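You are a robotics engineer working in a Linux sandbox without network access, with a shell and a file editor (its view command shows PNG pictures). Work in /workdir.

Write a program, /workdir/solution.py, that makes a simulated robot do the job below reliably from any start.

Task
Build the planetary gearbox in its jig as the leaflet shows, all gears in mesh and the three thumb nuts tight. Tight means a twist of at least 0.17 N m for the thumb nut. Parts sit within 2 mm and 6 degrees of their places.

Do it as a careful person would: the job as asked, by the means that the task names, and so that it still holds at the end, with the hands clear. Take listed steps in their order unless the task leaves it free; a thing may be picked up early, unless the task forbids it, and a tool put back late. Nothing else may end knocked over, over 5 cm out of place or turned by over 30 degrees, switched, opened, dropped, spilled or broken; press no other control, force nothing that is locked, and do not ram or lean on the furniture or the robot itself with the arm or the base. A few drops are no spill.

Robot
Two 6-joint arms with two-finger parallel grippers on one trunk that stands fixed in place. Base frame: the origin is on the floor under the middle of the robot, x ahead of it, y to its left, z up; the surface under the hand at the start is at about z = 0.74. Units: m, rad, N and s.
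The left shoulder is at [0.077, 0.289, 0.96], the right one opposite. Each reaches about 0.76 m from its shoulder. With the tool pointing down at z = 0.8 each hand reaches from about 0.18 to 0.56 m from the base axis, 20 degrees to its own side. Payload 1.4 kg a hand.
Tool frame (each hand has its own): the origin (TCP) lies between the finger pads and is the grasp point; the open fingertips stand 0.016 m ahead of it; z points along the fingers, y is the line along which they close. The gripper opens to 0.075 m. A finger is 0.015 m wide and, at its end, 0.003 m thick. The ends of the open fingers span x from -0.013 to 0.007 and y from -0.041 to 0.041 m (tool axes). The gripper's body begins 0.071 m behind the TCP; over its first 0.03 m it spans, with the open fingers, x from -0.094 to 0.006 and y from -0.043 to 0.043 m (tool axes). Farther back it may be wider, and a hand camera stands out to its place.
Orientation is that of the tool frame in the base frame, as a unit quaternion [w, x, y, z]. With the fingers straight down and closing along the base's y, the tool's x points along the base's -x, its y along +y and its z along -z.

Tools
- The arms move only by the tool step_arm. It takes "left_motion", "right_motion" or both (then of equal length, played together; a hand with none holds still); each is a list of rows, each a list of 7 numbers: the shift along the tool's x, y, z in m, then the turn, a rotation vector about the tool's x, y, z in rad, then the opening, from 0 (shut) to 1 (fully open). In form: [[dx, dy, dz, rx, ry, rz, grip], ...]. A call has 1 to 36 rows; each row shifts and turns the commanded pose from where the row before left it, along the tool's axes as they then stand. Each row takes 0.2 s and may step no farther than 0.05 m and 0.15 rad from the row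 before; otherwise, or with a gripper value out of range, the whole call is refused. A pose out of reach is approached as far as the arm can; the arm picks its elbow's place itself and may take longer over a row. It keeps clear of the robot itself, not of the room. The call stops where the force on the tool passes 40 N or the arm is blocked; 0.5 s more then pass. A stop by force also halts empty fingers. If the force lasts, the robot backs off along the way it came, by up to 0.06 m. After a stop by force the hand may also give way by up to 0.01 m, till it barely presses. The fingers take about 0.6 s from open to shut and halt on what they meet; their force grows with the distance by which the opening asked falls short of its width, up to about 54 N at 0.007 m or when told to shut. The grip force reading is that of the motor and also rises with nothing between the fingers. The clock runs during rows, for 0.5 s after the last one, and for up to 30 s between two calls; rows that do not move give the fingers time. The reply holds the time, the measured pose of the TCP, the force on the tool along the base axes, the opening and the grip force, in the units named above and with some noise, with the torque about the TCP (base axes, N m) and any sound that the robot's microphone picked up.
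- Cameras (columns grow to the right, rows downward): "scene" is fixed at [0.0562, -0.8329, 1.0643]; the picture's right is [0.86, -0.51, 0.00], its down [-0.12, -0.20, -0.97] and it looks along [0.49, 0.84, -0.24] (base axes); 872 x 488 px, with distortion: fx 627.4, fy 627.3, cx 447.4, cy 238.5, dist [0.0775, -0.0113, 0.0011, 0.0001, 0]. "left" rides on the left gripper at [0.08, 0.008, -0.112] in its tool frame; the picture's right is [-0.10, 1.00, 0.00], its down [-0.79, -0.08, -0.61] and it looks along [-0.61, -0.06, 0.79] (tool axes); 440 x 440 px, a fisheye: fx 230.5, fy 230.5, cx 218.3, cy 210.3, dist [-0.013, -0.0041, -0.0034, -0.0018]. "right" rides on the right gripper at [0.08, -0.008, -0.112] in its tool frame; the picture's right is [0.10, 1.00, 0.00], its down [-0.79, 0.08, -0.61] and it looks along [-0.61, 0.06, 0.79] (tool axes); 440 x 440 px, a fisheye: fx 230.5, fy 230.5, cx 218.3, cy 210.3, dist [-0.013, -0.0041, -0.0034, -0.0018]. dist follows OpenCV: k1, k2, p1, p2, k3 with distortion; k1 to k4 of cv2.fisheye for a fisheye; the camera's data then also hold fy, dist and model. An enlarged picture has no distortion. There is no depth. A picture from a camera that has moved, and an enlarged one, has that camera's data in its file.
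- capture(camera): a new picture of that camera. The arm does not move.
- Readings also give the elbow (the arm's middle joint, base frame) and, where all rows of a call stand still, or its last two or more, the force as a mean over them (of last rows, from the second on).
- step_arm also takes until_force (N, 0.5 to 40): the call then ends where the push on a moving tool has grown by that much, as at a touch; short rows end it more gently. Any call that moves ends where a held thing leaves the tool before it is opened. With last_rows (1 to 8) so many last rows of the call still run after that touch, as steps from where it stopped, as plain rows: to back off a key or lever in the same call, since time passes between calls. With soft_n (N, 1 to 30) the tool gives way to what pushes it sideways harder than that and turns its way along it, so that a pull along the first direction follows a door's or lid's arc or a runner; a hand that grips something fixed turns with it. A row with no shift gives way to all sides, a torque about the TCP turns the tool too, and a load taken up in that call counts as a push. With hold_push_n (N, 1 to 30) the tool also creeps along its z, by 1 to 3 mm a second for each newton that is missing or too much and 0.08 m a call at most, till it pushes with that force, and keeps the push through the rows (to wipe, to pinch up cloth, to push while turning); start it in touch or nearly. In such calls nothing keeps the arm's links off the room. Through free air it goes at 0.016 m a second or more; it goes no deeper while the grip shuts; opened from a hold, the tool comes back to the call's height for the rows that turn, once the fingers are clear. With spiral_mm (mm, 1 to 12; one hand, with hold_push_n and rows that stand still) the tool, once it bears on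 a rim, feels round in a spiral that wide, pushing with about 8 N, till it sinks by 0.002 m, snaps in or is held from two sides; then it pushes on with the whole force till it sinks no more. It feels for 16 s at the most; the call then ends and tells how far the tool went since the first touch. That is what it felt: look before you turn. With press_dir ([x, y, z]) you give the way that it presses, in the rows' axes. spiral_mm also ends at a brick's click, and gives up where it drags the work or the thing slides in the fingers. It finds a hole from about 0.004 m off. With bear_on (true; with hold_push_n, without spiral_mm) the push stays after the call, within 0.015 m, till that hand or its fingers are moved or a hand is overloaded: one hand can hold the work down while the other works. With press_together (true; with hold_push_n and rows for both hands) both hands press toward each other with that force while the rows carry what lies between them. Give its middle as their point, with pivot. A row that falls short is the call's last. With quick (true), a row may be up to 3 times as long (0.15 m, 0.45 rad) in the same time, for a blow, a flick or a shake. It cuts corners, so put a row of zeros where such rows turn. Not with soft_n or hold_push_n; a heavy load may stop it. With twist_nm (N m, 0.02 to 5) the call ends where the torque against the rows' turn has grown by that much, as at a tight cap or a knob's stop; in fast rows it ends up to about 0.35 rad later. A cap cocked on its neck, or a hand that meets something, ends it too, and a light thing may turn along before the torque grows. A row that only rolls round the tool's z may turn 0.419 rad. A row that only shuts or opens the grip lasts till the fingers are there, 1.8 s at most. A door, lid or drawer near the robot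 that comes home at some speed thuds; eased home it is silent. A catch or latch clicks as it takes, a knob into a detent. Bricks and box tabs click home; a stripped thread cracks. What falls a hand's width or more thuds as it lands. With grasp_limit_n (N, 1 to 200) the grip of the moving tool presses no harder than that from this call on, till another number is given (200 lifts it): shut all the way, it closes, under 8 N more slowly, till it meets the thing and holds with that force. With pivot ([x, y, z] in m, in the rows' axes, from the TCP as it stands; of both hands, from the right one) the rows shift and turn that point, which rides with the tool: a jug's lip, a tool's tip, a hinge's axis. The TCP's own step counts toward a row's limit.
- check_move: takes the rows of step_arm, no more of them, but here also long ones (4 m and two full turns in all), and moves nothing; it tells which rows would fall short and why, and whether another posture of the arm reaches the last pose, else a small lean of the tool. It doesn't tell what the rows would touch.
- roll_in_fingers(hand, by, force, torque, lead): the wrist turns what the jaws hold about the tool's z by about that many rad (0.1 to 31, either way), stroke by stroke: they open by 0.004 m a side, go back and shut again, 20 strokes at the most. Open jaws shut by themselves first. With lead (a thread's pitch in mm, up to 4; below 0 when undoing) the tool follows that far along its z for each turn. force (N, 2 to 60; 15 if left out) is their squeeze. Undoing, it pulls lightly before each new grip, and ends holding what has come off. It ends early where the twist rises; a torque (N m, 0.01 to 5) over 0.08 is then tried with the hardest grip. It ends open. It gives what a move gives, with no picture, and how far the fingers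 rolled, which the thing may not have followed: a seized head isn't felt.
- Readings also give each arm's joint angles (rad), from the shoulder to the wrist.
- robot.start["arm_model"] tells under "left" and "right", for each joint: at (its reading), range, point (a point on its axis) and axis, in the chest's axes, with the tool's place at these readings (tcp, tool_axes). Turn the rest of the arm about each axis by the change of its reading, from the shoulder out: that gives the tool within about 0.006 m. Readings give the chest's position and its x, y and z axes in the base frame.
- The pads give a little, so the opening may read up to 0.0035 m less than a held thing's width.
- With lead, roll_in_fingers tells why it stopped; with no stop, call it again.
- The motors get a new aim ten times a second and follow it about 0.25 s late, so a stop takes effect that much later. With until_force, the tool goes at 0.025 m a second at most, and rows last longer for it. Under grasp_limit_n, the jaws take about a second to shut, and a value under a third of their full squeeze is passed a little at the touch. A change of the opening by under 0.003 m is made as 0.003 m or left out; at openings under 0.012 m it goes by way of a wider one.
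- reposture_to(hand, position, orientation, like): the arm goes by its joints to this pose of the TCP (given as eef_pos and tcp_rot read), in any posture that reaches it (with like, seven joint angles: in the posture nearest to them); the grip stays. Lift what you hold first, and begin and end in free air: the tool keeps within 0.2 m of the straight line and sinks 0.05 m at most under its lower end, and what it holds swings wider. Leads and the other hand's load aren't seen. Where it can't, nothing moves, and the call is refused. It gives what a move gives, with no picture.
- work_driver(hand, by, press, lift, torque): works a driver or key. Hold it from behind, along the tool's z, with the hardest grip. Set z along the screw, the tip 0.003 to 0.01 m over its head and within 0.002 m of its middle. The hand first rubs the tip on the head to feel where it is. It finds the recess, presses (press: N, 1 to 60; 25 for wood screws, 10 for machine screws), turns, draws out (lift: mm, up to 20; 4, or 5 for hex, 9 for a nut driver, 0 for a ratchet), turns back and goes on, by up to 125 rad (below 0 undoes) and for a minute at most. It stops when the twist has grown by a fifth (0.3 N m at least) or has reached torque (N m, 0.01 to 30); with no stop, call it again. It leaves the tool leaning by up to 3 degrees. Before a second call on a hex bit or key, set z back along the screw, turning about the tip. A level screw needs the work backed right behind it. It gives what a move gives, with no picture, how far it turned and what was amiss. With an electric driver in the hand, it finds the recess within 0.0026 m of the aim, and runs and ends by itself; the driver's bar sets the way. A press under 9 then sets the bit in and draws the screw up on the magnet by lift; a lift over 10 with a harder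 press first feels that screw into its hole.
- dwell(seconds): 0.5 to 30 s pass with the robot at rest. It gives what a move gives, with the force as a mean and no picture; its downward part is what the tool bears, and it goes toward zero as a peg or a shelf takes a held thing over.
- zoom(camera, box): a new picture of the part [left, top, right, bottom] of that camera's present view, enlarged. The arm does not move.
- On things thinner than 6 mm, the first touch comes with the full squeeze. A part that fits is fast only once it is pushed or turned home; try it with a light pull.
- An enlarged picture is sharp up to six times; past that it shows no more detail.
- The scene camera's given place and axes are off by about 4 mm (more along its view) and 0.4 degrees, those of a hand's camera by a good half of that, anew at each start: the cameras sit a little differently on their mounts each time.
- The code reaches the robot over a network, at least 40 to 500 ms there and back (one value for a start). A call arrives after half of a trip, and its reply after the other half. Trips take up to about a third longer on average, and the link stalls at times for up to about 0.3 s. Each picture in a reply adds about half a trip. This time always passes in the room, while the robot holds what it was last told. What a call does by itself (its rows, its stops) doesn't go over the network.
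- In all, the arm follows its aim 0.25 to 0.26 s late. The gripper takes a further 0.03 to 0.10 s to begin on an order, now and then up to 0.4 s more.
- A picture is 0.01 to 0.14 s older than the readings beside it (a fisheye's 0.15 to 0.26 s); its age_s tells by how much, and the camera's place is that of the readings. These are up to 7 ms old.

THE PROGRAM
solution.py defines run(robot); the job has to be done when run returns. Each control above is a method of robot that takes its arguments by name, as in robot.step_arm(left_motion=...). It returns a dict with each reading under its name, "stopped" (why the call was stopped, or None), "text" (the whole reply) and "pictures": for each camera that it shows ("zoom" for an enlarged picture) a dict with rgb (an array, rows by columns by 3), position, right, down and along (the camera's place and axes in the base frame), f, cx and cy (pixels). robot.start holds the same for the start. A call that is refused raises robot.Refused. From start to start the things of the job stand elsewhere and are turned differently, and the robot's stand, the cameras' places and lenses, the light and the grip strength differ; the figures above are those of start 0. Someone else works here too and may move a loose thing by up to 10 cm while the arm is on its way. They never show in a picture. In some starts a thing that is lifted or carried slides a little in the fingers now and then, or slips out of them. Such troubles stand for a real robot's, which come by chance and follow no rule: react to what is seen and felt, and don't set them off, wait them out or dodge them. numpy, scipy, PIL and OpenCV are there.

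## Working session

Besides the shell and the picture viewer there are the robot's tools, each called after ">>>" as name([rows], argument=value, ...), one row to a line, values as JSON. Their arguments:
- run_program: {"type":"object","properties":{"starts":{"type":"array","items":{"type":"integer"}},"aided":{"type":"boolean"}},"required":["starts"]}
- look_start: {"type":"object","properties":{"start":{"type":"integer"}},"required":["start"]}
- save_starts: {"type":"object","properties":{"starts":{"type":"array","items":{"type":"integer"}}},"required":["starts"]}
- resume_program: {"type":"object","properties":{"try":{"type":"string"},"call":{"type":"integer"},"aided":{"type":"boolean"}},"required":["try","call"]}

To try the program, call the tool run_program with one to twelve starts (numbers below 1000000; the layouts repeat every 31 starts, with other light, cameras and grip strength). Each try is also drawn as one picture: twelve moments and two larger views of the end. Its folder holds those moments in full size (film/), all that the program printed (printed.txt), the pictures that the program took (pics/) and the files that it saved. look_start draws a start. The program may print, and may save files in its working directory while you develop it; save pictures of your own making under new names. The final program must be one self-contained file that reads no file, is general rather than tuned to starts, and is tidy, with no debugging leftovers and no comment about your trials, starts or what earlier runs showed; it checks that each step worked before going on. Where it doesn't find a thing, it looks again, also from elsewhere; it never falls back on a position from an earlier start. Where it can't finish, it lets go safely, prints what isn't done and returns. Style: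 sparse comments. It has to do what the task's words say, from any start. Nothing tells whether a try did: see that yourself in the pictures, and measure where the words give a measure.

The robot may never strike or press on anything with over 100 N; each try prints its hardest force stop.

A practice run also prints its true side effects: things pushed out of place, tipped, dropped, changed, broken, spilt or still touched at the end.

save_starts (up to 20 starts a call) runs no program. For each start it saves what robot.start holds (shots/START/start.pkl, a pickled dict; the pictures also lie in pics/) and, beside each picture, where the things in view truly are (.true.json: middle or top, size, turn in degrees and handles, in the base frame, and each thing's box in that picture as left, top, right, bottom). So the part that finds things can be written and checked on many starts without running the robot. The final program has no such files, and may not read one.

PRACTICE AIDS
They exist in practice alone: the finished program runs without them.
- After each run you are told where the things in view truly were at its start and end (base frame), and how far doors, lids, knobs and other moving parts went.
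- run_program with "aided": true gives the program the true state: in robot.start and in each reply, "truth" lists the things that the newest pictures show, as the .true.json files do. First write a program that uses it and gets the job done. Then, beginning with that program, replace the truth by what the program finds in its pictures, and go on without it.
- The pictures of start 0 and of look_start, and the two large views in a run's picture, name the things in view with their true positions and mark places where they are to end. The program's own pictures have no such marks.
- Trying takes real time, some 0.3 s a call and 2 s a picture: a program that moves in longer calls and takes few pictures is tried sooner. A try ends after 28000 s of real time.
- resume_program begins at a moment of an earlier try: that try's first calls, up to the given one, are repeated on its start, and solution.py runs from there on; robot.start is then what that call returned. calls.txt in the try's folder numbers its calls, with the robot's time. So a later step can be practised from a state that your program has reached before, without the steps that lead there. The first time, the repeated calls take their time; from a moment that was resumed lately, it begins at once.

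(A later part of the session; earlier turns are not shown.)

```bash
cd /workdir; cat src/a_geom.py src/b_mesh.py src/c_parts.py
```

```text
"""Builds the two-stage planetary gearbox in its jig, guided by the hand cameras."""
import itertools

import cv2
import numpy as np
from scipy.spatial.transform import Rotation

MM = 1e-3
DEG = np.pi / 180
EX, EY, EZ = np.eye(3)


class Trouble(Exception):
    """A try did not work out."""


class Defeat(Exception):
    """There is no point in trying again."""


# ---------------------------------------------------------------- rigid motions

def rot(v):
    return Rotation.from_rotvec(np.array(v, float).reshape(-1, 3)).as_matrix().reshape(np.shape(v) + (3,))


def rotvec(R):
    return Rotation.from_matrix(np.array(R).reshape(-1, 3, 3)).as_rotvec().reshape(np.shape(R)[:-1])


def pose(R=np.eye(3), p=(0, 0, 0)):
    T = np.zeros(np.broadcast_shapes(np.shape(R)[:-2], np.shape(p)[:-1]) + (4, 4))
    T[..., :3, :3], T[..., :3, 3], T[..., 3, 3] = R, p, 1
    return T


def inv(T):
    R = T[..., :3, :3].swapaxes(-1, -2)
    return pose(R, -(R @ T[..., :3, 3:])[..., 0])


def shift(x=0.0, y=0.0, z=0.0):
    return pose(p=(x, y, z))


def about(axis, angle):
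    return rot(np.multiply.outer(angle, axis))


def spin(angle):
    return pose(about(EZ, angle))


def raised(T, height):
    return shift(z=height) @ T


def apply(T, points):
    return points @ T[:3, :3].T + T[:3, 3]


def moved(T, step):
    """T shifted by step[:3] and turned about its own origin by step[3:], in the outer axes."""
    return pose(rot(step[..., 3:]) @ T[..., :3, :3], T[..., :3, 3] + step[..., :3])


def between(A, B):
    turn = rotvec(B[..., :3, :3] @ A[..., :3, :3].swapaxes(-1, -2))
    return np.concatenate([B[..., :3, 3] - A[..., :3, 3], turn], -1)


def norm(v):
    return np.linalg.norm(v, axis=-1)


def unit(v):
    return v / np.maximum(norm(v), 1e-12)[..., None]


def wrap(angle, period=2 * np.pi):
    return (angle + period / 2) % period - period / 2


def tilt_of(T):
    return np.arccos(np.clip(T[..., 2, 2], -1, 1))


def yaw_of(T):
    return np.arctan2(T[..., 1, 0] - T[..., 0, 1], T[..., 0, 0] + T[..., 1, 1])


def aligning(a, b):
    """The least rotation that takes direction a to b."""
    axis = np.cross(a, b)
    angle = np.arctan2(norm(axis), np.dot(a, b))
    if norm(axis) < 1e-9:
        axis = np.cross(a, EX if abs(a[0]) < 0.9 else EY)
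    return rot(unit(axis) * angle)


def polar(radius, angle):
    return np.stack([radius * np.cos(angle), radius * np.sin(angle)], -1)


def leeway(shift_mm, tilt_deg, turn_deg, rise_mm=None):
    """How far a pose may be off, per axis."""
    rise_mm = shift_mm if rise_mm is None else rise_mm
    return np.array([shift_mm * MM, shift_mm * MM, rise_mm * MM, tilt_deg * DEG, tilt_deg * DEG, turn_deg * DEG])


def pointing(heading, pitch):
    """A tool that points down, leans by pitch toward the heading, and closes across it."""
    return about(EZ, heading) @ about(EY, -np.asarray(pitch)) @ np.diag([-1.0, 1, -1])


# ---------------------------------------------------------------- meshes (sizes in mm)

def circle(radius, n=24, at=(0, 0), phase=0.0):
    return polar(radius, phase + np.arange(n) * 2 * np.pi / n) + at


def polygon(apothem, sides, n, at=(0, 0), phase=0.0):
    """A regular polygon given by n points, with a flat facing the phase."""
    angle = np.arange(n) * 2 * np.pi / n
    return polar(apothem / np.cos(wrap(angle, 2 * np.pi / sides)), angle + phase) + at


def mirrored(half, turn=0.0):
    half = np.array(half, float)
    return np.vstack([half * (1, -1), half[::-1]]) @ rot(EZ * turn)[:2, :2].T


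def solid(*rings, skin='body'):
    """A closed surface through (outline, z) rings: up the outside, down the inside."""
    return np.array([np.c_[o, np.full(len(o), z)] for o, z in rings]) * MM, skin


def capped(*rings, skin='body'):
    first, last = [(o * 0 + o.mean(0), z) for o, z in (rings[0], rings[-1])]
    return solid(first, *rings, last, skin=skin)


def turned(profile, at=(0, 0), skin='body', n=24):
    return solid(*[(circle(r, n, at), z) for r, z in profile], skin=skin)


def slab(outline, z0, z1, skin='body'):
    return capped((outline, z0), (outline, z1), skin=skin)


def box(x0, x1, y0, y1, z0, z1, skin='body', turn=0.0):
    corners = np.array([(x0, y0), (x1, y0), (x1, y1), (x0, y1)], float)
    return slab(corners @ rot(EZ * turn)[:2, :2].T, z0, z1, skin)


def pin(radius, z0, z1, chamfer, at=(0, 0), skin='steel'):
    return turned([(0, z0), (radius, z0), (radius, z1 - chamfer), (radius - chamfer, z1), (0, z1)], at, skin)


def holed(outer, hole, chamfer, height):
    middle = outer.mean(0)
    mouth = middle + (hole - middle) * (1 + chamfer / np.linalg.norm(hole - middle, axis=1).min())
    return solid((mouth, 0), (outer, 0), (outer, height), (mouth, height), (hole, height - chamfer), (hole, chamfer))


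def ragged(counts):
    """For groups of the given sizes: each member's group and its place in it."""
    group = np.repeat(np.arange(len(counts)), counts)
    return group, np.arange(len(group)) - np.repeat(np.cumsum(counts) - counts, counts)


class Mesh:
    def __init__(self, solids):
        points, quads, edges, sides, skins, rounded = [], [], [], [], [], []
        for rings, skin in solids:
            r, n = rings.shape[:2]
            i = np.arange(r * n).reshape(r, n)
            after, above = np.roll(i, -1, 1), np.roll(i, -1, 0)
            base = sum(map(len, points))
            points.append(rings.reshape(-1, 3))
            quads.append(base + np.stack([i, after, np.roll(after, -1, 0), above], -1).reshape(-1, 4))
            edges += [base + np.stack([i, other], -1).reshape(-1, 2) for other in (after, above)]
            sides += [base + np.stack([i, np.roll(i, 1, axis)], -1).reshape(-1, 2) for axis in (0, 1)]
            skins += [skin] * (r * n)
            rounded += [False] * (r * n) + [n > 10] * (r * n)
        self.points, self.quads, self.skins = np.vstack(points), np.vstack(quads), np.array(skins)
        corners = self.points[self.quads]
        area = np.cross(corners[:, 2] - corners[:, 0], corners[:, 3] - corners[:, 1]) / 2
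        real = np.linalg.norm(area, axis=1) > 1e-11
        self.normals, self.middles = unit(area) * real[:, None], corners.mean(1)
        edges, sides = np.vstack(edges), np.vstack(sides)
        bend = np.einsum('ij,ij->i', self.normals[sides[:, 0]], self.normals[sides[:, 1]])
        length = np.linalg.norm(self.points[edges[:, 0]] - self.points[edges[:, 1]], axis=1)
        keep = (length > 1e-5) & (bend < 0.9999) & real[sides].all(1)
        self.edges, self.sides = edges[keep], sides[keep]
        self.sharp = (bend < np.where(rounded, 0.55, 0.85))[keep]
        self.middle = self.points.mean(0)
        self.radius = np.linalg.norm(self.points - self.middle, axis=1).max()

    def surface(self, spacing):
        """Points all over the surface, one to each cube of that size."""
        a, b, c, d = self.points[self.quads].transpose(1, 0, 2)
        across, along = (np.ceil(np.maximum(np.linalg.norm(p, axis=1), np.linalg.norm(q, axis=1)) / spacing * 1.3).astype(int) + 1
                         for p, q in ((b - a, c - d), (d - a, c - b)))
        k, place = ragged(across * along)
        u = (place % across[k] / np.maximum(across[k] - 1, 1))[:, None]
        v = (place // across[k] / np.maximum(along[k] - 1, 1))[:, None]
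        points = (a[k] * (1 - u) + b[k] * u) * (1 - v) + (d[k] * (1 - u) + c[k] * u) * v
        return points[np.unique(np.round(points / spacing) @ (1, 1e4, 1e8), return_index=True)[1]]


# ---------------------------------------------------------------- the kit

TABLE, BOARD, PLATE = 0.740, 0.754, 0.778
BOARD_SIZE = 0.135, 0.35      # half its depth and half its width
THIRDS = np.arange(3) * 120 * DEG
STUD_CIRCLE, PIN_CIRCLE = 52, 24
STUD_TOP = 54 * MM


def teeth(full, end, count, height, chamfer):
    turns = np.arange(count) * 2 * np.pi / count
    return [capped((mirrored(end, a), 0), (mirrored(full, a), chamfer), (mirrored(full, a), height - chamfer),
                   (mirrored(end, a), height)) for a in turns]


def gear(height):
    full = [(8.8, 1.38), (10.75, 1.6), (11.96, 1.36), (13.6, 0.47)]
    end = [(8.8, 0.8), (10.25, 0.58), (11.26, 0.43), (12.53, 0.24)]
    return teeth(full, end, 12, height, 1.2) + [holed(circle(9.54), polygon(3.11, 12, 24), 0.7, height)]


def hexagon(apothem, z0, z1, chamfer):
    outline = circle(apothem / np.cos(30 * DEG), 6, phase=30 * DEG)
    return capped((outline, z0), (outline, z1 - chamfer), (outline * (1 - chamfer / apothem), z1))


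def carrier_arms():
    return [s for a in THIRDS for s in (slab(mirrored([(8.5, 6), (27.5, 6), (30.5, 3)], a), 0, 4.45),
                                        pin(3, 3, 16.2, 1.15, polar(PIN_CIRCLE, a)))]


def eyes(height):
    return [s for a in THIRDS for s in (
        holed(circle(8, 16, polar(STUD_CIRCLE, a), a), polygon(3.3, 8, 16, polar(STUD_CIRCLE, a), a), 0.85, height),
        box(42, 47, -5.6, 5.6, 0, height, turn=a))]


def ring_solids(height=19.3):
    outer, root = (circle(r, 36, phase=5 * DEG) for r in (44.6, 38.45))
    return (teeth([(34.36, 0.72), (39, 2.07)], [(35.5, 0.2), (39, 1.2)], 36, height, 1.45) + eyes(height)
            + [solid((root, 0), (outer, 0), (outer, height), (root, height))])


def nut_solids():
    knob, core = circle(1, 84) * (11.92 + 0.58 * np.cos(np.arange(84) * np.pi / 3))[:, None], circle(4.3, 84)
    return [solid((core, 4.1), (knob, 4.1), (knob, 14), (core, 14)),
            turned([(4.3, 0), (7.3, 0), (7.3, 5), (4.3, 5)]),
            turned([(3.9, -0.05), (4.4, -0.05), (4.4, 14.05), (3.9, 14.05), (3.2, 13.3), (3.2, 0.7)], skin='brass'),
            turned([(3.15, 0.9), (3.5, 0.9), (3.5, 13.1), (3.15, 13.1)], skin='steel')]


def base_solids():
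    square = circle(1, 48)
    square *= 62 / np.abs(square).max(1, keepdims=True)
    bore = [(circle(r, 48), z) for r, z in ((14.7, 0), (14.15, -0.6), (14.15, -6), (7.8, -6), (7.8, -23.7))]
    blocks = [box(*xy, -23.7, -15.3, turn=k * 90 * DEG) for k in range(4)
              for xy in ((62.3, 70.2, 48.4, 70.2), (48.4, 62.8, 62.3, 70.2))]
    studs = [pin(2.8, 0, STUD_TOP / MM, 1, polar(STUD_CIRCLE, a)) for a in THIRDS]
    return [solid((square, -23.7), (square, 0), *bore)] + blocks + studs


class Grip:
    """Where two pads can hold a part: the middle, the closing line, the width and the heights they touch."""

    def __init__(self, at, angle, width, low, high, cost=0.0):
        self.at, self.angle, self.cost = np.array(at) * MM, angle * DEG, cost
        self.width, self.low, self.high = width * MM, low * MM, high * MM


class Kind:
    """A sort of part. It looks the same order times in a turn, and rights itself from a tilt of steady degrees."""

    def __init__(self, name, colour, solids, order, grips, steady, flips=False):
        self.name, self.colour, self.mesh, self.order, self.grips = name, colour, Mesh(solids), order, grips
        self.steady = steady * DEG
        self.colours = {skin: shade for skin, shade in (('body', colour), ('brass', 'brass')) if skin in self.mesh.skins}
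        self.bottom, self.top = self.mesh.points[:, 2].min(), self.mesh.points[:, 2].max()
        self.turns = spin(2 * np.pi * np.arange(order) / order)
        self.flips, self.over = flips, pose(rot(EX * np.pi), EZ * self.top)
        self.symmetries = np.concatenate([self.turns, self.turns @ self.over]) if flips else self.turns
        self.cloud = self.mesh.surface(1 * MM)
        self.grasps = self.aspects = None

    def upward(self, T):
        return T @ self.over if self.flips and T[2, 2] < 0 else T


def across(at, angle, *sizes, **cost):
    return [Grip(at, angle + half, *sizes, **cost) for half in (0, 180)]


def carrier_grips(by_one_arm):
    return (across((9.25, 0), 0, 42.5, 0, 4.45) + across((6, 10.4), -30, 47.6, 4.45, 15, cost=0.5)
            + across((17, 0), 90, 12, 0, 4.45, cost=by_one_arm))


BASE = Mesh(base_solids())
STANDS = Mesh([pin(radius, -24, height - 24, 0.3, at) for at, radius, height in (
    ((-26, -112), 6, 5), ((73, -150), 9.5, 21), ((-15, -198), 10, 10), ((-15, -198), 4.5, 18),
    ((60.5, -283), 11.5, 11.3), ((60.5, -283), 4.5, 19.3))])
BEARING = Kind('bearing', 'blue', [
    turned([(12.5, 0), (13.5, 0), (14, 0.5), (14, 7.5), (13.5, 8), (12.5, 8)], skin='steel', n=36),
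    turned([(6.7, 0), (8.4, 0), (8.4, 8), (6.7, 8), (6.05, 7.35), (6.05, 0.65)], skin='steel', n=36),
    turned([(8.2, 0.2), (12.7, 0.2), (12.7, 7.8), (8.2, 7.8)], n=36)], 24, [Grip((0, 0), 0, 28, 0, 8)], 50, flips=True)
OUTPUT_CARRIER = Kind('output carrier', 'green', carrier_arms() + [
    slab(circle(12, 20), 0, 4.45), pin(2.5, 3, 14.75, 1.1),
    turned([(0, -20), (4.9, -20), (5.9, -19), (5.9, 1), (0, 1)])], 3, carrier_grips(3), 5)
MIDDLE_SUN = Kind('middle sun', 'yellow', gear(13) + [hexagon(6, 9, 18, 0.8), pin(2.5, 17, 28, 1)], 6,
                  [Grip((0, 0), a, 26.5, 0, 13) for a in (15, 45)], 42)
PLANET = Kind('planet', 'orange', gear(12), 12, [Grip((0, 0), 15, 26.5, 0, 12)], 48, flips=True)
RING = Kind('ring', 'blue', ring_solids(), 3,
            [g for a in range(20, 101, 10) for g in across(polar(39.5, a * DEG), a, 10.2, 0, 19.3)], 25, flips=True)
MIDDLE_CARRIER = Kind('middle carrier', 'white', carrier_arms() + [holed(circle(12), polygon(6.17, 6, 24), 0.8, 4.45)], 3,
                      carrier_grips(0.5), 30)
INPUT_SUN = Kind('input sun', 'red', gear(13) + [pin(6.05, 9, 21.4, 0.3, skin='body'), hexagon(5, 20, 32, 1)], 6,
                 [Grip((0, 0), a, 26.5, 0, 13) for a in (15, 45)] + [Grip((0, 0), 0, 10, 21.4, 31, cost=1.0)], 38)
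SPIDER = Kind('spider', 'teal', eyes(5.5) + [holed(circle(14.6), polygon(6.3, 12, 24), 0.9, 5.5)]
              + [box(10, 44.5, -7, 7, 0, 5.5, turn=a) for a in THIRDS], 3,
              [g for r in (22, 27, 33) for g in across((r, 0), 90, 14, 0, 5.5, cost=r / 30)], 25, flips=True)
NUT = Kind('thumb nut', 'black', nut_solids(), 14, [Grip((0, 0), 180 / 14, 24.2, 4.1, 14)], 30)
CRANK = Kind('crank', 'purple', [
    holed(circle(10.5, phase=30 * DEG), polygon(5.2, 6, 24, phase=30 * DEG), 0.8, 10),
    slab(mirrored([(8, 6.5), (32.1, 6.5), (36.1, 3.1)]), 0, 6.4), pin(6.27, 5, 29, 1.8, (29, 0), 'body')], 1,
    across((0, 0), 90, 21, 0, 10) + across((16, 0), 90, 13, 0, 6.4, cost=0.5)
    + [g for a in range(0, 180, 20) for g in across((29, 0), a, 12.5, 8, 27, cost=1.5)], 22)
KIT = {BEARING: 1, OUTPUT_CARRIER: 1, MIDDLE_SUN: 1, PLANET: 6, RING: 2, MIDDLE_CARRIER: 1, INPUT_SUN: 1,
       SPIDER: 1, NUT: 3, CRANK: 1}


class Part:
    def __init__(self, kind, T):
        self.kind, self.mesh, self.T = kind, kind.mesh, T

    @property
    def middle(self):
        return apply(self.T, self.mesh.middle)


# ---------------------------------------------------------------- the hand's shape, in tool axes

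SPAN = 0.075
FINGER = [(-58, -90, 4.2, 27.8, 20), (-40, -60, 3.2, 20.3, 14), (-27, -45, 2.4, 14.8, 8),
          (-9.3, -29.6, 1.4, 7.4, 5), (6, -14.5, 0.55, 4.6, 3.5), (16, -3.2, 0, 2.9, 2.9)]


def finger_solids(width):
    """FINGER lists, for each z: the back edge's x, the inner face's y, and the outer y in front and behind."""
    sections = [(np.array([(back, inner), (6.5, inner), (6.5, front), (back, behind)]) + (0, width / MM / 2), z)
                for z, back, inner, front, behind in FINGER]
    return [capped(*sections), capped(*[(o[::-1] * (1, -1), z) for o, z in sections])]


PALM = Mesh([box(-98, 9, -66, 66, -84, -57), pin(40, -215, -80, 1, (-44, 0))])
CAMERA_POD = Mesh([box(66, 102, -24, 24, -136, -96)])
```

```bash
cd /workdir; cat src/d_view.py src/dd_find.py
```

```text
# ---------------------------------------------------------------- pictures and model fitting

NEAR = 0.02


class View:
    """A picture without distortion, and the camera's pose T."""

    def __init__(self, rgb, f, cx, cy, T):
        self.rgb, self.f, self.centre, self.T = rgb, f, np.array([cx, cy], float), T
        self.h, self.w = rgb.shape[:2]
        self.soft = cv2.GaussianBlur(np.sqrt(rgb.astype(np.float32) + 12) * 16, (0, 0), 0.8)
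        self.colours = {}

    def pixels(self, X):
        return X[..., :2] / np.maximum(X[..., 2:], 1e-4) * self.f + self.centre

    def project(self, P):
        return self.pixels(apply(inv(self.T), P))

    def ray(self, uv):
        uv = np.asarray(uv, float)
        return unit(np.concatenate([(uv - self.centre) / self.f, np.ones_like(uv[..., :1])], -1) @ self.T[:3, :3].T)

    def on_level(self, uv, z):
        d = self.ray(uv)
        return self.T[:3, 3] + d * (z - self.T[2, 3]) / d[..., 2:]

    def inside(self, uv, margin=0):
        return ((uv >= margin) & (uv <= np.array([self.w, self.h]) - 1 - margin)).all(-1)

    def turned(self, R, middle, cell, half):
        """This picture as a camera with the axes R would see it, about a point and at a given size of a pixel there."""
        X = (middle - self.T[:3, 3]) @ R
        f, centre = X[2] / cell, half - X[:2] / cell
        rays = np.dstack(np.meshgrid(np.arange(2 * half + 1) - centre[0], np.arange(2 * half + 1) - centre[1], f))
        source = self.pixels(rays @ R.T @ self.T[:3, :3]).astype(np.float32)
        rgb = cv2.GaussianBlur(self.rgb, (0, 0), max(0.4 * self.f / f, 0.3))
        view = View(cv2.remap(rgb, source, None, cv2.INTER_LINEAR, borderMode=cv2.BORDER_REPLICATE), f, *centre, pose(R, self.T[:3, 3]))
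        view.hand = cv2.remap(self.hand, source, None, cv2.INTER_NEAREST)
        return view

    def draw(self, mesh, T):
        """Nearness and face number of a mesh at each pixel, packed into one integer."""
        M = inv(self.T) @ T
        X, normals = apply(M, mesh.points), mesh.normals @ M[:3, :3].T
        offset = np.einsum('ij,ij->i', normals, apply(M, mesh.middles))
        faces = np.flatnonzero((offset < -1e-7) & (X[mesh.quads, 2] > NEAR).all(1))
        uv = self.pixels(X)[mesh.quads[faces]]
        top = np.ceil(uv[..., 1].min(1).clip(0, self.h)).astype(int)
        bottom = np.ceil(uv[..., 1].max(1).clip(0, self.h)).astype(int)
        k, row = ragged(bottom - top)
        y = top[k] + row
        a, b = uv[k], np.roll(uv, -1, 1)[k]
        rise = b[..., 1] - a[..., 1]
        t = (y[:, None] - a[..., 1]) / np.where(rise == 0, 1e-12, rise)
        x = a[..., 0] + t * (b[..., 0] - a[..., 0])
        crossed = (t >= 0) & (t <= 1)
        left = np.ceil(np.where(crossed, x, 1e9).min(1).clip(0, self.w)).astype(int)
        right = np.ceil(np.where(crossed, x, -1e9).max(1).clip(0, self.w)).astype(int)
        face = faces[k]
        plane = normals[face] / offset[face, None]
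        slope = plane[:, 0] / self.f
        first = slope * (left - self.centre[0]) + plane[:, 1] * (y - self.centre[1]) / self.f + plane[:, 2]
        span, step = ragged(np.maximum(right - left, 0))
        nearness = np.minimum(first[span] + slope[span] * step, 1 / X[:, 2].clip(NEAR).min()).clip(0.1)
        packed = np.zeros(self.h * self.w, np.int64)
        np.maximum.at(packed, (y * self.w + left)[span] + step, ((nearness * 1e6).astype(np.int64) << 16) + face[span] + 1)
        return packed.reshape(self.h, self.w)

    def cover(self, bodies):
        packed = np.zeros((self.h, self.w), np.int64)
        for mesh, T in bodies:
            uv = self.pixels(apply(inv(self.T) @ T, mesh.points))
            if (uv.max(0) > 0).all() and (uv.min(0) < (self.w, self.h)).all():
                np.maximum(packed, self.draw(mesh, T), out=packed)
        return packed


def depth_of(packed):
    return 1e6 / np.maximum(packed >> 16, 1).astype(np.float32)


def face_of(packed):
    return (packed & 0xFFFF) - 1


def edge_samples(view, mesh, T, cover, spacing):
    """Points on the visible edges of a mesh (own axes), their normals in the picture, and which are outline."""
    M = inv(view.T) @ T
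    eye = inv(M)[:3, 3]
    front = np.einsum('ij,ij->i', mesh.normals, eye - mesh.middles) > 0
    f = front[mesh.sides]
    use = (f[:, 0] != f[:, 1]) | (mesh.sharp & f[:, 0])
    ends = mesh.points[mesh.edges[use]]
    X = apply(M, ends)
    ahead = (X[..., 2] > NEAR).all(1)
    ends, uv = ends[ahead], view.pixels(X[ahead])
    run = uv[:, 1] - uv[:, 0]
    length = np.linalg.norm(run, axis=1)
    counts = np.diff(np.floor(np.r_[0, np.cumsum(length.clip(0, 900))] / spacing)).astype(int)
    k, place = ragged(counts)
    P = ends[k, 0] + ((place + 0.5) / counts[k])[:, None] * (ends[k, 1] - ends[k, 0])
    normal = unit(run[k][:, ::-1] * (1, -1))
    weight = np.clip(length[k] / 4, 0.5, 1)
    X = apply(M, P)
    uv = view.pixels(X)
    ok = view.inside(uv, 4)
    P, normal, weight, z, uv = P[ok], normal[ok], weight[ok], X[ok, 2], uv[ok]
    own = view.draw(mesh, T)
    side = np.round(uv[:, None] + normal[:, None] * np.array([-1.2, 1.2])[:, None]).astype(int)
    beside = own[side[..., 1], side[..., 0]]
    depth, face = depth_of(beside), face_of(beside)
    slack = 0.3 * MM + 2.5 * z / view.f
    ok = depth.max(1) > z - slack
    ok &= (np.abs(depth - z[:, None]) < 3 * slack[:, None]).any(1) | (depth.min(1) > z)
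    ok &= depth.min(1) > z - 4 * slack
    bend = np.einsum('ij,ij->i', mesh.normals[face[:, 0]], mesh.normals[face[:, 1]])
    outline = (face < 0).any(1)
    ok &= (face >= 0).any(1)
    ok &= outline | (bend < 0.9) | (np.ptp(depth, axis=1) > 2 * slack) | (mesh.skins[face[:, 0]] != mesh.skins[face[:, 1]])
    if cover is not None:
        at = np.round(uv).astype(int)
        ok &= cover[at[:, 1], at[:, 0]] > z - slack
    normal[face[:, 0] < 0] *= -1
    return P[ok], normal[ok], weight[ok], outline[ok]


def edge_strength(view, uv, normal, reach):
    """How strong an edge crosses each normal, at steps of one pixel from -reach to reach."""
    steps = np.arange(-reach - 1, reach + 2, dtype=np.float32)
    line = (uv[:, None] + normal[:, None] * steps[:, None]).astype(np.float32)
    aside = (normal[:, None, ::-1] * (1, -1)).astype(np.float32)
    a, b, c = (cv2.remap(view.soft, line + aside * s, None, cv2.INTER_LINEAR, borderMode=cv2.BORDER_REPLICATE) for s in (-1, 0, 1))
    mean = (a + b + c) / 3
    across = np.linalg.norm(mean[:, 2:] - mean[:, :-2], axis=2)
    return np.maximum(across - 0.7 * np.linalg.norm(c - a, axis=2)[:, 1:-1], 0)


def edge_hits(strength, count=3):
    """The offsets and weights of the best few peaks along each normal."""
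    reach = strength.shape[1] // 2
    a, b, c = strength[:, :-2], strength[:, 1:-1], strength[:, 2:]
    steps = np.arange(-reach + 1, reach)
    merit = np.where((b >= a) & (b > c), b * b / (b * b + 14.0 ** 2), 0)
    best = np.argsort(-merit * (1 - 0.4 * (steps / reach) ** 2), axis=1)[:, :count]
    offset = steps + 0.5 * (a - c) / np.minimum(a - 2 * b + c, -1e-6)
    return np.take_along_axis(offset, best, 1), np.take_along_axis(merit, best, 1)


class Fit:
    """A pose, the share of the edges that the pictures bear out, and the number of points tried."""

    def __init__(self, T, score=0.0, count=0):
        self.T, self.score, self.count = T, score, count


def fit(views, mesh, T, sigma, reaches, covers):
    """Refines the pose of a mesh by its edges. sigma is how far it may go, per axis (m, rad)."""
    prior, stiff = T, np.diag(1 / np.square(sigma))
    for reach in reaches:
        found = []
        for view, cover in zip(views, covers):
            P, normal, weight, _ = edge_samples(view, mesh, T, cover, 6.0 if reach > 4 else 4.0)
            if len(P) > 5:
                uv = view.project(apply(T, P))
                offsets, merit = edge_hits(edge_strength(view, uv, normal, reach + 1))
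                found.append((view, P, normal, weight, np.einsum('ij,ij->i', uv, normal)[:, None] + offsets, merit))
        if not found:
            return Fit(T)
        for width in np.geomspace(reach * 0.6, max(reach * 0.2, 0.6), 5):
            info, pull, total, count = np.zeros((6, 6)), np.zeros(6), 0.0, 0.0
            for view, P, normal, weight, targets, merit in found:
                arm = P @ T[:3, :3].T
                X = apply(inv(view.T), arm + T[:3, 3])
                misses = targets - np.einsum('ij,ij->i', view.pixels(X), normal)[:, None]
                likely = merit * np.exp(-0.5 * (misses / width) ** 2)
                share = likely / (likely.sum(1, keepdims=True) + 0.15) * weight[:, None]
                grad = np.c_[normal, -np.einsum('ij,ij->i', normal, X[:, :2]) / X[:, 2]] * (view.f / X[:, 2:])
                grad = grad @ view.T[:3, :3].T
                J = np.c_[grad, np.cross(arm, grad)]
                info += (J.T * share.sum(1)) @ J
                pull += J.T @ (share * misses).sum(1)
                total += ((merit * np.exp(-0.5 * (misses / 0.9) ** 2)).max(1) * weight).sum()
                count += weight.sum()
            scale = 1 / (2 + 2 * width) ** 2
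            T = moved(T, np.linalg.solve(info * scale + stiff, pull * scale + stiff @ between(T, prior)))
    return Fit(T, total / count, count)


def ranged(view, side, mesh, T, cover):
    """Moves a pose along one view's line of sight to where a view from the side shows the mesh."""
    sight, other = (unit(apply(T, mesh.middle) - v.T[:3, 3]) for v in (view, side))
    fits = [fit([side], mesh, shift(*sight * d * MM) @ T, leeway(2, 0.3, 0.3), (5, 3), [cover]) for d in (-4, -2, 0, 2, 4)]
    best = max(fits, key=lambda f: f.score - 8 * norm((f.T - T)[:3, 3]))
    seen, along = (v - other * (v @ other) for v in (apply(best.T, mesh.middle) - apply(T, mesh.middle), sight))
    distance = seen @ along / (along @ along)
    sound = best.score > 0.3 and best.count > 20 and norm(along) > 0.45 and norm(seen - distance * along) < 1.5 * MM
    return shift(*sight * distance) @ T if sound else T


def edge_maps(view, blur):
    """Edge strength by direction, in eight bins, spread by blur pixels."""
    gx, gy = (cv2.Sobel(view.soft, cv2.CV_32F, *d, ksize=3) / 4 for d in ((1, 0), (0, 1)))
    xx, xy, yy = (gx * gx).sum(2), (gx * gy).sum(2), (gy * gy).sum(2)
    maps = []
    for angle in np.arange(8) * np.pi / 8:
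        c, s = float(np.cos(angle)), float(np.sin(angle))
        power = np.maximum(c * c * xx + 2 * c * s * xy + s * s * yy - 3 * (s * s * xx - 2 * c * s * xy + c * c * yy), 0)
        maps.append(cv2.GaussianBlur(power / (power + 20.0 ** 2), (0, 0), blur))
    return np.array(maps)


def slides(view, mesh, T, maps, reach, step, cover=None, count=3):
    """The best shifts of a mesh across the picture, as (merit, pose)."""
    P, normal, weight, _ = edge_samples(view, mesh, T, cover, 6.0)
    if len(P) < 10:
        return []
    uv = np.round(view.project(apply(T, P))).astype(int)
    bins = np.round(np.arctan2(normal[:, 1], normal[:, 0]) / np.pi * 8).astype(int) % 8
    steps = np.arange(-(reach // step), reach // step + 1) * step
    padded = np.pad(maps, ((0, 0), (reach, reach), (reach, reach)))
    merit = np.zeros((len(steps), len(steps)), np.float32)
    for (u, v), b in zip(uv + reach + steps[0], bins):
        merit += padded[b, v:v + len(steps) * step:step, u:u + len(steps) * step:step]
    peaks = np.argwhere(merit >= cv2.dilate(merit, np.ones((5, 5))))
    peaks = peaks[np.argsort(-merit[tuple(peaks.T)])[:count]]
    depth = apply(inv(view.T) @ T, P)[:, 2].mean()
    return [(merit[i, j] / len(P), shift(*view.T[:3, :2] @ steps[[j, i]] * depth / view.f) @ T) for i, j in peaks]


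# ---------------------------------------------------------------- finding a part of a known kind in any pose

PATCH = 18      # a part's radius in a search patch, in cells


def ramp(x, none, full):
    return np.clip((x - none) / (full - none), 0, 1)


def colour_map(view, colour, distance):
    """How much each pixel looks like a colour, from 0 to 1."""
    if colour not in view.colours:
        rgb = cv2.GaussianBlur(view.rgb.astype(np.float32), (0, 0), 1)
        red, green, blue = np.moveaxis(np.log(rgb + 15) - 0.43 * np.log(270 - rgb), -1, 0)
        a, b = red - green, green - blue
        wide = np.ones((int(0.018 * view.f / distance) * 2 + 1,) * 2)
        view.colours[colour] = {
            'red': lambda: ramp(a, 0.6, 0.9) * ramp(b - 0.12 * a, 0.25, 0.05),
            'orange': lambda: ramp(a, 0.58, 0.85) * ramp(b - 0.12 * a, 0.05, 0.25) * ramp(b - 2 * a, 0.3, 0),
            'yellow': lambda: ramp(b - 0.6 * a, 0.55, 0.85) * ramp(a, -0.2, 0) * ramp(a, 0.9, 0.7),
            'green': lambda: ramp(a, -0.15, -0.4) * ramp(b, 0.35, 0.55),
            'teal': lambda: ramp(a, -0.2, -0.5) * ramp(b, 0.55, 0.35) * ramp(b, -0.3, -0.1),
            'blue': lambda: ramp(b, -0.08, -0.3) * ramp(a + 0.2 * b, 0.2, 0.05) * ramp(a - b, -0.2, 0),
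            'purple': lambda: ramp(b, -0.08, -0.3) * ramp(a + 0.2 * b, 0.05, 0.2),
            'white': lambda: ramp(cv2.morphologyEx(blue, cv2.MORPH_TOPHAT, wide), 0.3, 0.6) * ramp(np.hypot(a, b), 0.55, 0.35),
            'brass': lambda: ramp(b, 0.35, 0.8),
            'black': lambda: (ramp(cv2.morphologyEx(red, cv2.MORPH_BLACKHAT, wide), 0.3, 0.8) * ramp(red, 3.1, 2.5)
                              * ramp(np.hypot(a - 0.15, b - 0.25), 0.6, 0.4)),
        }[colour]().astype(np.float32)
    return view.colours[colour]


def patches(view, kind, T, rim):
    """For each colour of a part: the pixels that show it, and those just around that should not."""
    face = face_of(view.draw(kind.mesh, T))
    for skin in kind.colours:
        own = (face >= 0) & (kind.mesh.skins == skin)[face]
        source, other = (face >= 0, face < 0) if skin == 'body' else (own, (face >= 0) & (kind.mesh.skins == 'body')[face])
        yield own, other & (cv2.dilate(source.astype(np.uint8), np.ones((2 * rim + 1,) * 2)) > 0)


def aspects(kind):
    """A part as seen from all sides: its rotation in the camera's axes, its edges, its inside and its surround."""
    if kind.aspects is None:
        kind.aspects, sector = [], 2 * np.pi / kind.order
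        stage = View(np.zeros((180, 180, 3), np.uint8), 70 * 0.25 / kind.mesh.radius, 90, 90, shift(z=-0.25))

        def some(rows, count):
            return rows[np.linspace(0, len(rows) - 1, min(len(rows), count)).astype(int)]

        for slant in np.arange(0, 91 if kind.flips else 181, 10) * DEG:
            count = int(np.ceil(sector * np.sin(slant) / np.clip(sector / 3, 10 * DEG, 14 * DEG) - 1e-6)) or 1
            for azimuth in np.arange(count) * sector / count:
                R = about(EX, np.pi - slant) @ about(EZ, azimuth)
                T = pose(R, -R @ kind.mesh.middle)
                P, normal, _, outline = edge_samples(stage, kind.mesh, T, None, 4.0)
                use = np.r_[some(np.flatnonzero(outline), 90), some(np.flatnonzero(~outline), 70 if kind.mesh.radius < 0.03 else 25)]
                spots = [[(some(np.argwhere(mask[::2, ::2].T) * 2, 60) - 90) * PATCH / 70 for mask in masks]
                         for masks in patches(stage, kind, T, 8)]
                rim = (stage.project(apply(T, P[use])) - 90) * PATCH / 70
                kind.aspects.append((R, np.arctan2(*normal[use].T[::-1]), rim, spots))
    return kind.aspects


def alike(kind, A, B, apart, angle):
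    if norm(apply(A, kind.mesh.middle) - apply(B, kind.mesh.middle)) > apart:
        return False
    return (np.einsum('ij,kij->k', A[:3, :3], (B @ kind.symmetries)[:, :3, :3]) > 1 + 2 * np.cos(angle)).any()


def guesses(view, kind, middle, reach, counts=(3, 7)):
    """Likely poses of a part that lies about at middle: some upright ones and some of any tilt."""
    cell = kind.mesh.radius / PATCH
    n = int(reach / cell) + 1
    half = int(PATCH * 1.35) + n
    patch = view.turned(aligning(EZ, unit(middle - view.T[:3, 3])), middle, cell / 3, 3 * half)
    camera, edges = patch.T, edge_maps(patch, 1.8)
    colours = [cv2.GaussianBlur(colour_map(patch, c, norm(middle - camera[:3, 3])), (0, 0), 1.5) for c in kind.colours.values()]
    layers = np.concatenate([edges - 0.7 * edges.mean(0), colours])[:, ::3, ::3].copy()
    windows = np.lib.stride_tricks.sliding_window_view(layers, (2 * n + 1,) * 2, (1, 2))
    rolls = np.arange(0, 360, 7.5) * DEG
    turns = about(EZ, rolls)

    def gather(layer, spots):
        at = np.round(spots @ turns[:, :2, :2].swapaxes(1, 2)).astype(int) + half - n
        return windows[layer, at[..., 1], at[..., 0]].sum(1).reshape(len(at), -1) / max(len(spots), 1)

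    found = []
    for R, angles, rim, spots in aspects(kind):
        merit = gather(np.round((angles + rolls[:, None]) / np.pi * 8).astype(int) % 8, rim)
        for layer, (inside, around) in enumerate(spots, 8):
            weight = (0.5 if kind.mesh.radius > 0.03 else 0.15) * min(len(inside) / 20, 1)
            merit += weight * (gather(layer, inside) - gather(layer, around))
        best = merit.argmax(1)
        found += zip(merit.max(1), camera[:3, :3] @ turns @ R, best % (2 * n + 1) - n, best // (2 * n + 1) - n)
    found.sort(key=lambda f: -f[0])
    upright = [f for f in found if (abs(f[1][2, 2]) if kind.flips else f[1][2, 2]) > np.cos(11 * DEG)]
    chosen = []
    for group, total in zip((upright, found), np.cumsum(counts)):
        for _, R, du, dv in group[:300]:
            T = pose(R, middle + camera[:3, :2] @ (du, dv) * cell - R @ kind.mesh.middle)
            if len(chosen) < total and not any(alike(kind, T, other, 3 * cell, 14 * DEG) for other in chosen):
                chosen.append(T)
    return chosen


def match(view, kind, starts, cover):
    """Fits a part from each start and rates the outcome by edges and colour; the best comes first."""
    def rated(T):
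        found = fit([view], kind.mesh, T, leeway(5, 12, 12), (16, 11, 7, 5, 3), [cover])
        found.T = kind.upward(found.T)
        distance = norm(apply(found.T, kind.mesh.middle) - view.T[:3, 3])
        found.contrasts = []
        for colour, masks in zip(kind.colours.values(), patches(view, kind, found.T, int(0.002 * view.f / distance) + 1)):
            inside, around = (colour_map(view, colour, distance)[mask & (cover > distance)] for mask in masks)
            found.contrasts.append(inside.sum() / (len(inside) + 30) - around.sum() / (len(around) + 30))
        found.colour = max(0.0, *found.contrasts)
        level = min(tilt_of(found.T), np.pi - tilt_of(found.T) if kind is NUT else np.pi) < 5 * DEG
        found.merit = (found.score + 0.25 * found.colour + 0.06 * level) * min(1, found.count / 60)
        return found

    fits = sorted(map(rated, starts), key=lambda f: -f.merit)
    fits += [rated(f.T) for f in fits[:3]]
    if kind in (MIDDLE_SUN, INPUT_SUN):
        fits.append(rated(max(fits, key=lambda f: f.merit).T @ spin(30 * DEG)))
    return sorted(fits, key=lambda f: -f.merit)
```

```bash
cd /workdir; cat src/e_arm.py src/f_space.py
```

```text
# ---------------------------------------------------------------- arms

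UPPER_ARM, FOREARM, ELBOW_BEND, WRIST = 0.264, 0.2523, 0.2403, 0.0739
HAND = np.array([0.044, 0, 0.1663])
LOWEST = np.array([-2.583, -1.536, 0.38, -1.536, 0.035, -2.059])
HIGHEST = np.array([3.019, 2.059, 2.85, 1.536, 3.107, 2.059])
# Expected size of an arm's errors: joint zeros, the place and turn of its foot, the turn of its camera.
ERRORS = np.r_[np.array([1.5, 1.5, 1.5, 3, 3, 3]) * DEG, leeway(2.5, 0.5, 0.1), np.full(3, 0.3 * DEG)]


class Arm:
    """Poses are true ones in the base frame; 'read' and 'aim' are in the terms of the motors."""

    def __init__(self, robot, name):
        self.robot, self.name, self.side = robot, name, 1 if name == 'right' else -1
        self.shoulder = np.array(robot.start['chest position']) + (0.06, -0.3 * self.side, 0)
        self.home = pose(pointing(0, 0), (0.27, -0.44 * self.side, 1.0))
        self.errors, self.sightings = np.zeros(len(ERRORS)), []
        self.take(robot.start)
        self.aim, self.opening, self.pending = self.read, self.width, []
        self.lens = robot.start['pictures'][name]
        self.given_mount = self.seat = inv(self.read) @ camera_pose(self.lens)
        self.load, self.in_hand = None, None

    def take(self, reply):
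        w, x, y, z = reply[self.name + '_tcp_rot']
        self.read = pose(Rotation.from_quat([x, y, z, w]).as_matrix(), reply[self.name + '_eef_pos'])
        self.joints = np.delete(reply[self.name + '_joint angles'], 2)
        self.width = reply[self.name + '_width']
        self.force, self.torque = (np.array(reply[self.name + key]) for key in ('_wrist_force', '_ft_torque'))
        self.stopped = reply['stopped']

    def forward(self, q):
        q = np.moveaxis(q, -1, 0)
        lower, pitch = q[1] + q[2] - ELBOW_BEND, q[1] + q[2] + q[3]
        out = 0.02 + UPPER_ARM * np.sin(q[1]) + FOREARM * np.sin(lower) + WRIST * np.sin(pitch)
        up = UPPER_ARM * np.cos(q[1]) + FOREARM * np.cos(lower) + WRIST * np.cos(pitch)
        wrist = np.concatenate([polar(out, self.side * q[0]), up[..., None]], -1)
        R = (about(EZ, self.side * q[0]) @ about(EY, pitch) @ about(EX, self.side * (q[4] - np.pi / 2))
             @ about(EZ, self.side * q[5]))
        return pose(R, self.shoulder + wrist + R @ HAND)

    def inverse(self, T):
        wrist = T[..., :3, 3] - T[..., :3, :3] @ HAND - self.shoulder
        heading = np.arctan2(wrist[..., 1], wrist[..., 0])
        M = about(EZ, -heading) @ T[..., :3, :3]
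        pitch = np.arctan2(M[..., 0, 2], M[..., 2, 2]) % (2 * np.pi)
        out, up = norm(wrist[..., :2]) - 0.02 - WRIST * np.sin(pitch), wrist[..., 2] - WRIST * np.cos(pitch)
        fold = np.arccos(np.clip((out ** 2 + up ** 2 - UPPER_ARM ** 2 - FOREARM ** 2) / (2 * UPPER_ARM * FOREARM), -1, 1))
        lean = np.arctan2(out, up) - np.arctan2(FOREARM * np.sin(fold), UPPER_ARM + FOREARM * np.cos(fold))
        return np.stack([self.side * heading, lean, fold + ELBOW_BEND, pitch - lean - fold - ELBOW_BEND,
                         np.pi / 2 - self.side * np.arcsin(np.clip(M[..., 1, 2], -1, 1)),
                         self.side * np.arctan2(M[..., 1, 0], M[..., 1, 1])], -1)

    def foot(self, errors):
        return moved(pose(p=self.shoulder), errors[6:12]) @ pose(p=-self.shoulder)

    def true_pose(self, q, errors=None):
        errors = self.errors if errors is None else errors
        return self.foot(errors) @ self.forward(q + errors[:6])

    def joints_for(self, T):
        return np.clip(self.inverse(inv(self.foot(self.errors)) @ T) - self.errors[:6], LOWEST, HIGHEST)

    def slack(self, T):
        """How far the joints stay from their limits at these poses; zero is out of reach."""
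        q = self.joints_for(T)
        return np.minimum(q - LOWEST, HIGHEST - q).min(-1)

    @property
    def pose(self):
        return self.true_pose(self.joints) @ inv(self.forward(self.joints)) @ self.read

    @property
    def mount(self):
        return pose(rot(self.errors[12:])) @ self.seat

    # motion

    def play(self, aims, wait=True, **options):
        """Sends rows that lead through these poses; without wait they are kept for the next call."""
        for aim in aims:
            self.pending.append((self.aim, aim, self.opening))
            self.aim = aim
        while wait and self.pending:
            starts, ends, openings = map(np.array, zip(*self.pending[:36]))
            del self.pending[:36]
            steps = inv(starts) @ ends
            rows = np.c_[steps[:, :3, 3], rotvec(steps[:, :3, :3]), np.clip(openings / SPAN, 0, 1)]
            try:
                self.take(self.robot.step_arm(**{self.name + '_motion': rows.tolist()}, **options))
            except self.robot.Refused as refusal:
                self.aim, self.pending = starts[0], []
                raise Trouble('a move was refused: %s' % refusal)
            if self.stopped:
                way = np.concatenate([moved(starts, between(starts, ends) * s) for s in np.linspace(0, 1, 11)])
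                self.aim, self.pending = way[np.argmin(norm(between(way, self.read) / leeway(10, 5, 5)))], []
                self.resync(norm(between(self.aim, self.read) / leeway(3, 2, 2)) > 1)

    def resync(self, share):
        """Takes the command to be nearer to the reading, so that the next move makes up for the difference."""
        self.aim = moved(self.aim, between(self.aim, self.read) * share)

    def follow(self, path, pace=0.03, turn=0.13, ease=True, wait=True, **options):
        """Runs along the joint angles given as a function of 0..1, at so many m and rad a row."""
        dense = self.forward(path(np.linspace(0, 1, 41)))
        steps = between(dense[:-1], dense[1:])
        lead = between(dense[0], self.aim)
        need = max(norm(steps[:, :3]).max() * 40 / pace, norm(steps[:, 3:]).max() * 40 / turn)
        need += max(norm(lead[:3]) / pace, norm(lead[3:]) / turn)
        speed = np.r_[0.5, np.ones(int(need)), 0.5, [0.15, 0] * wait] if ease else np.ones(int(need) + 1)
        s = np.cumsum(speed) / speed.sum()
        self.play(moved(self.forward(path(s)), np.outer(1 - s, lead)), wait, **options)

    @property
    def goal(self):
        return self.true_pose(self.inverse(self.aim))

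    def line(self, T, pace=0.02, **options):
        start = self.goal
        self.follow(lambda s: self.joints_for(moved(start, np.outer(s, between(start, T)))), pace, **options)

    def swing(self, T, **options):
        start, end = self.inverse(self.aim), self.joints_for(T)
        self.follow(lambda s: start + np.outer(s, end - start), 0.045, **options)

    def orbit(self, centre, angle, press=0.0, **options):
        """Turns the tool about the upright through a point, pressing down by that much."""
        if press:
            self.line(shift(*pressing(self.goal) * press) @ self.goal, ease=False, wait=False)
        start = shift(*-centre) @ self.goal
        self.follow(lambda s: self.joints_for(shift(*centre) @ spin(angle * s) @ start), **options)

    def settle(self, T, within, rise, tries=3):
        """Corrects for the soft joints until the tool is at T."""
        for _ in range(tries):
            off = between(T, self.pose)
            if norm(off[:2]) < within and abs(off[2]) < rise and norm(off[3:]) < 1 * DEG:
                return
            self.resync(0.6)
            self.line(T, ease=False)

    def approach(self, T):
        """Comes down by stages to just over T, so that the joints' friction acts as it will on the way on."""
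        for height in (5 * MM, 2.5 * MM):
            self.line(raised(T, height), 0.004, ease=False)
            self.resync(0.6)
        self.line(raised(T, 1.5 * MM), ease=False)
        self.settle(raised(T, 1.5 * MM), 0.5 * MM, 1.2 * MM)

    def lower(self, T, push=7):
        """Goes down to T unless something is in the way, and tells how far above it the tool ends."""
        deeper = 0.0
        for _ in range(3):
            self.line(raised(T, -deeper), 0.005, ease=False, until_force=push)
            height = self.pose[2, 3] - T[2, 3]
            if self.stopped or height < 1 * MM or self.force[2] > push:
                break
            deeper += min(height, 3 * MM)
        return height

    def grip(self, opening, squeeze=None, wait=True):
        self.opening = opening
        self.play([self.aim], wait, **({'grasp_limit_n': squeeze} if squeeze else {}))

    # pictures

    def look(self, point, radius):
        X = apply(inv(self.pose @ self.mount), np.asarray(point))
        angle = np.arctan2(norm(X[:2]), X[2])
        spot = (self.lens['cx'], self.lens['cy']) + unit(X[:2]) * self.lens['f'] * angle
        size = np.array(self.lens['rgb'].shape[1::-1])
        half = int(np.clip(self.lens['f'] * np.arctan(radius / norm(X)), size[0] / 12, size[0] * 0.36))
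        spot = np.clip(np.round(spot), half, size - half)
        picture = self.robot.zoom(camera=self.name, box=[int(v) for v in (*(spot - half), *(spot + half))])['pictures']['zoom']
        read = camera_pose(picture) @ inv(self.given_mount)
        tool = self.true_pose(self.joints) @ inv(self.forward(self.joints)) @ read
        view = View(picture['rgb'], picture['f'], picture['cx'], picture['cy'], tool @ self.mount)
        view.tool, view.joints = tool, self.joints
        view.slip = inv(self.forward(self.joints)) @ read
        view.hand = self.outline(view, tool)
        return view

    def outline(self, view, T):
        """The depth of this hand in a view, drawn a little large."""
        hand = view.cover([(mesh, T) for mesh in (Mesh(finger_solids(self.width)), PALM, CAMERA_POD)])
        return cv2.erode(depth_of(hand), np.ones((7, 7)))

    def find_fingers(self, view):
        """Corrects the camera's place on the hand by the picture of the fingers."""
        fingers, free = Mesh(finger_solids(self.width)), leeway(3, 0.05, 0.05)
        cover = depth_of(view.cover([(PALM, view.tool)]))
        starts = slides(view, fingers, view.tool, edge_maps(view, 2), 30, 2, cover)
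        best = max((fit([view], fingers, T, free, (12, 8, 5, 3), [cover]) for _, T in starts), key=lambda f: f.score)
        if best.score > 0.4:
            self.seat = pose(p=-(inv(view.tool) @ best.T)[:3, 3]) @ self.seat
        return best.score > 0.4


def pressing(T):
    """The way to aim for a push straight down: a leaning tool gives way outward."""
    return -EZ - 0.9 * T[:3, 2] * (1, 1, 0)


def camera_pose(picture):
    axes = np.array([picture['right'], picture['down'], picture['along']]).T
    return pose(Rotation.from_matrix(axes).as_matrix(), picture['position'])


def calibrate(arms, jig):
    """Finds the arms' errors and the jig's place from all sightings of the jig."""
    n = len(ERRORS)

    def jig_at(x):
        return pose(about(EZ, x[-1]), (x[-3], x[-2], PLATE))

    def misses(x):
        rows = [x[:-3] / np.tile(ERRORS, len(arms))]
        for k, arm in enumerate(arms):
            if arm.sightings:
                errors = x[k * n:k * n + n]
                joints, slips, seen = map(np.array, zip(*arm.sightings))
                found = arm.true_pose(joints, errors) @ slips @ pose(rot(errors[12:])) @ arm.seat @ seen
                miss = between(found, jig_at(x)) / leeway(0.7, 0.2, 0.2)
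                rows.append((miss / (1 + (miss ** 2).mean(1, keepdims=True) / 9) ** 0.25).ravel())
        return np.concatenate(rows)

    x = np.concatenate([arm.errors for arm in arms] + [jig[:2, 3], [yaw_of(jig)]])
    for _ in range(8):
        now = misses(x)
        slopes = np.array([(misses(x + d) - now) / 1e-6 for d in np.eye(len(x)) * 1e-6]).T
        step = np.linalg.lstsq(slopes, -now, rcond=None)[0]
        x += step
        if np.abs(step).max() < 2e-4:
            break
    for k, arm in enumerate(arms):
        arm.errors = x[k * n:k * n + n]
    return jig_at(x)


# ---------------------------------------------------------------- free space and grasps

def hand_points():
    """Points on the shut hand, which way each moves as it opens, and which belong to the fingertips."""
    fingers = Mesh(finger_solids(0.02))
    tips, rest = fingers.surface(2.2 * MM), fingers.surface(7 * MM)
    tips, rest = tips[tips[:, 2] > -6 * MM], rest[rest[:, 2] <= -6 * MM]
    body = np.vstack([PALM.surface(16 * MM), CAMERA_POD.surface(13 * MM)])
    sway = np.r_[np.sign(tips[:, 1]), np.sign(rest[:, 1]), np.zeros(len(body))][:, None] * EY / 2
    zone = np.repeat([0, 1, 2], [len(tips), len(rest), len(body)])
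    return (np.vstack([tips, rest, body]) - sway * 0.02).astype(np.float32), sway.astype(np.float32), zone


HAND_POINTS, HAND_SWAY, HAND_ZONE = hand_points()


def disc(radius):
    return cv2.getStructuringElement(cv2.MORPH_ELLIPSE, (2 * radius + 1,) * 2)


class Relief:
    """The height of everything on the table, in cells of 1 mm, grown for the tips, the fingers and the hand."""
    CORNER = np.array([0.0, -0.8], np.float32)

    def __init__(self, ground, clouds):
        self.heights = ground.copy()
        for points in clouds:
            np.maximum.at(self.heights, self.cells(points), points[:, 2].astype(np.float32))
        near = cv2.dilate(self.heights, disc(2))
        middle = cv2.dilate(near, disc(2))
        self.layers = np.stack([near + 0.7 * MM, middle + 2 * MM, cv2.dilate(middle, np.ones((13, 13))) + 6 * MM])

    @classmethod
    def cells(cls, points):
        index = ((points[..., :2] - cls.CORNER) / MM + 0.5).astype(int)
        return index[..., 0].clip(0, 999), index[..., 1].clip(0, 1599)

    def clearance(self, Ts, points, zones):
        """For each pose: how high the lowest of the points is above what lies under it."""
        found = []
        for chunk in np.array_split(Ts.astype(np.float32), len(Ts) // 150 + 1):
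            P = points @ chunk[:, :3, :3].swapaxes(1, 2) + chunk[:, None, :3, 3]
            found.append((P[..., 2] - self.layers[(zones, *self.cells(P))]).min(1))
        return np.concatenate(found)

    def hand_clearance(self, Ts, widths):
        widths, room = np.broadcast_to(widths, len(Ts)), np.zeros(len(Ts))
        for width in np.unique(widths):
            room[widths == width] = self.clearance(Ts[widths == width], HAND_POINTS + HAND_SWAY * np.float32(width), HAND_ZONE)
        return room


def pad_points():
    x, z = np.meshgrid(np.arange(-20, 6.6, 0.5), np.arange(0, 16.1, 0.5))
    on = (x >= np.interp(z, [f[0] for f in FINGER], [f[1] for f in FINGER])) & (np.hypot(x - 1.6, z - 16) < 14)
    return np.c_[x[on], 0 * x[on], z[on]] * MM


class Grasps:
    """All ways to hold a kind of part, short of its symmetries: the tool's poses in its axes, widths and costs."""

    def __init__(self, kind):
        pad, found = pad_points(), []
        corner = kind.cloud.min(0) - 4 * MM
        filled = np.zeros(((kind.cloud.max(0) - corner) / MM).astype(int) + 6, bool)
        filled[tuple(np.round((kind.cloud - corner) / MM).astype(int).T)] = True
        for grip, pitch in itertools.product(kind.grips, np.arange(-140, 141, 7) * DEG):
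            R = pointing(grip.angle - 90 * DEG, pitch)
            touch = pad @ R.T
            if abs(pitch) < 65 * DEG:
                floors = {max(grip.high - depth * MM, grip.low + 2 * MM) for depth in (12, 8, 5.5, 4)}
                if grip.high - grip.low < 7 * MM:
                    floors = {grip.low + 1.2 * MM, grip.low, grip.low - 2.5 * MM}
                lifts = [floor - touch[:, 2].min() for floor in floors]
            else:
                lifts = [(grip.low + grip.high) / 2 - touch[:, 2].mean()]
            for lift in lifts:
                on = (touch[:, 2] + lift < grip.high) & (touch[:, 2] + lift > grip.low)
                area = on.sum() / 4
                if area > 15:
                    T = pose(R, np.r_[grip.at - touch[on, :2].mean(0), lift])
                    P = np.vstack([apply(T, HAND_POINTS + HAND_SWAY * (grip.width + gap * MM)) for gap in (3.5, 10)])
                    index = np.round((P - corner) / MM).astype(int)
                    if not filled[tuple(index[((index >= 0) & (index < filled.shape)).all(1)].T)].any():
                        found.append((T, grip.width, grip.cost + 60 / area))
        self.T, self.width, self.cost = map(np.array, zip(*found))
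        alone = Relief(np.full((1000, 1600), -1, np.float32), [kind.cloud + 0.5 * EX])
        self.lifts_off = alone.hand_clearance(shift(0.5) @ self.T, self.width + 8 * MM) > 0


def grasps_of(kind):
    kind.grasps = kind.grasps or Grasps(kind)
    return kind.grasps


def posture_cost(arm, Ts):
    """What speaks against working at these poses; inf where the arm cannot."""
    slack = np.minimum(arm.slack(Ts), arm.slack(raised(Ts, 0.06)))
    lean = np.arccos(np.clip(-Ts[..., 2, 2], -1, 1))
    return np.where(slack > 0.08, 0.25 / np.maximum(slack, 0.08) + (lean / (40 * DEG)) ** 2, np.inf)
```

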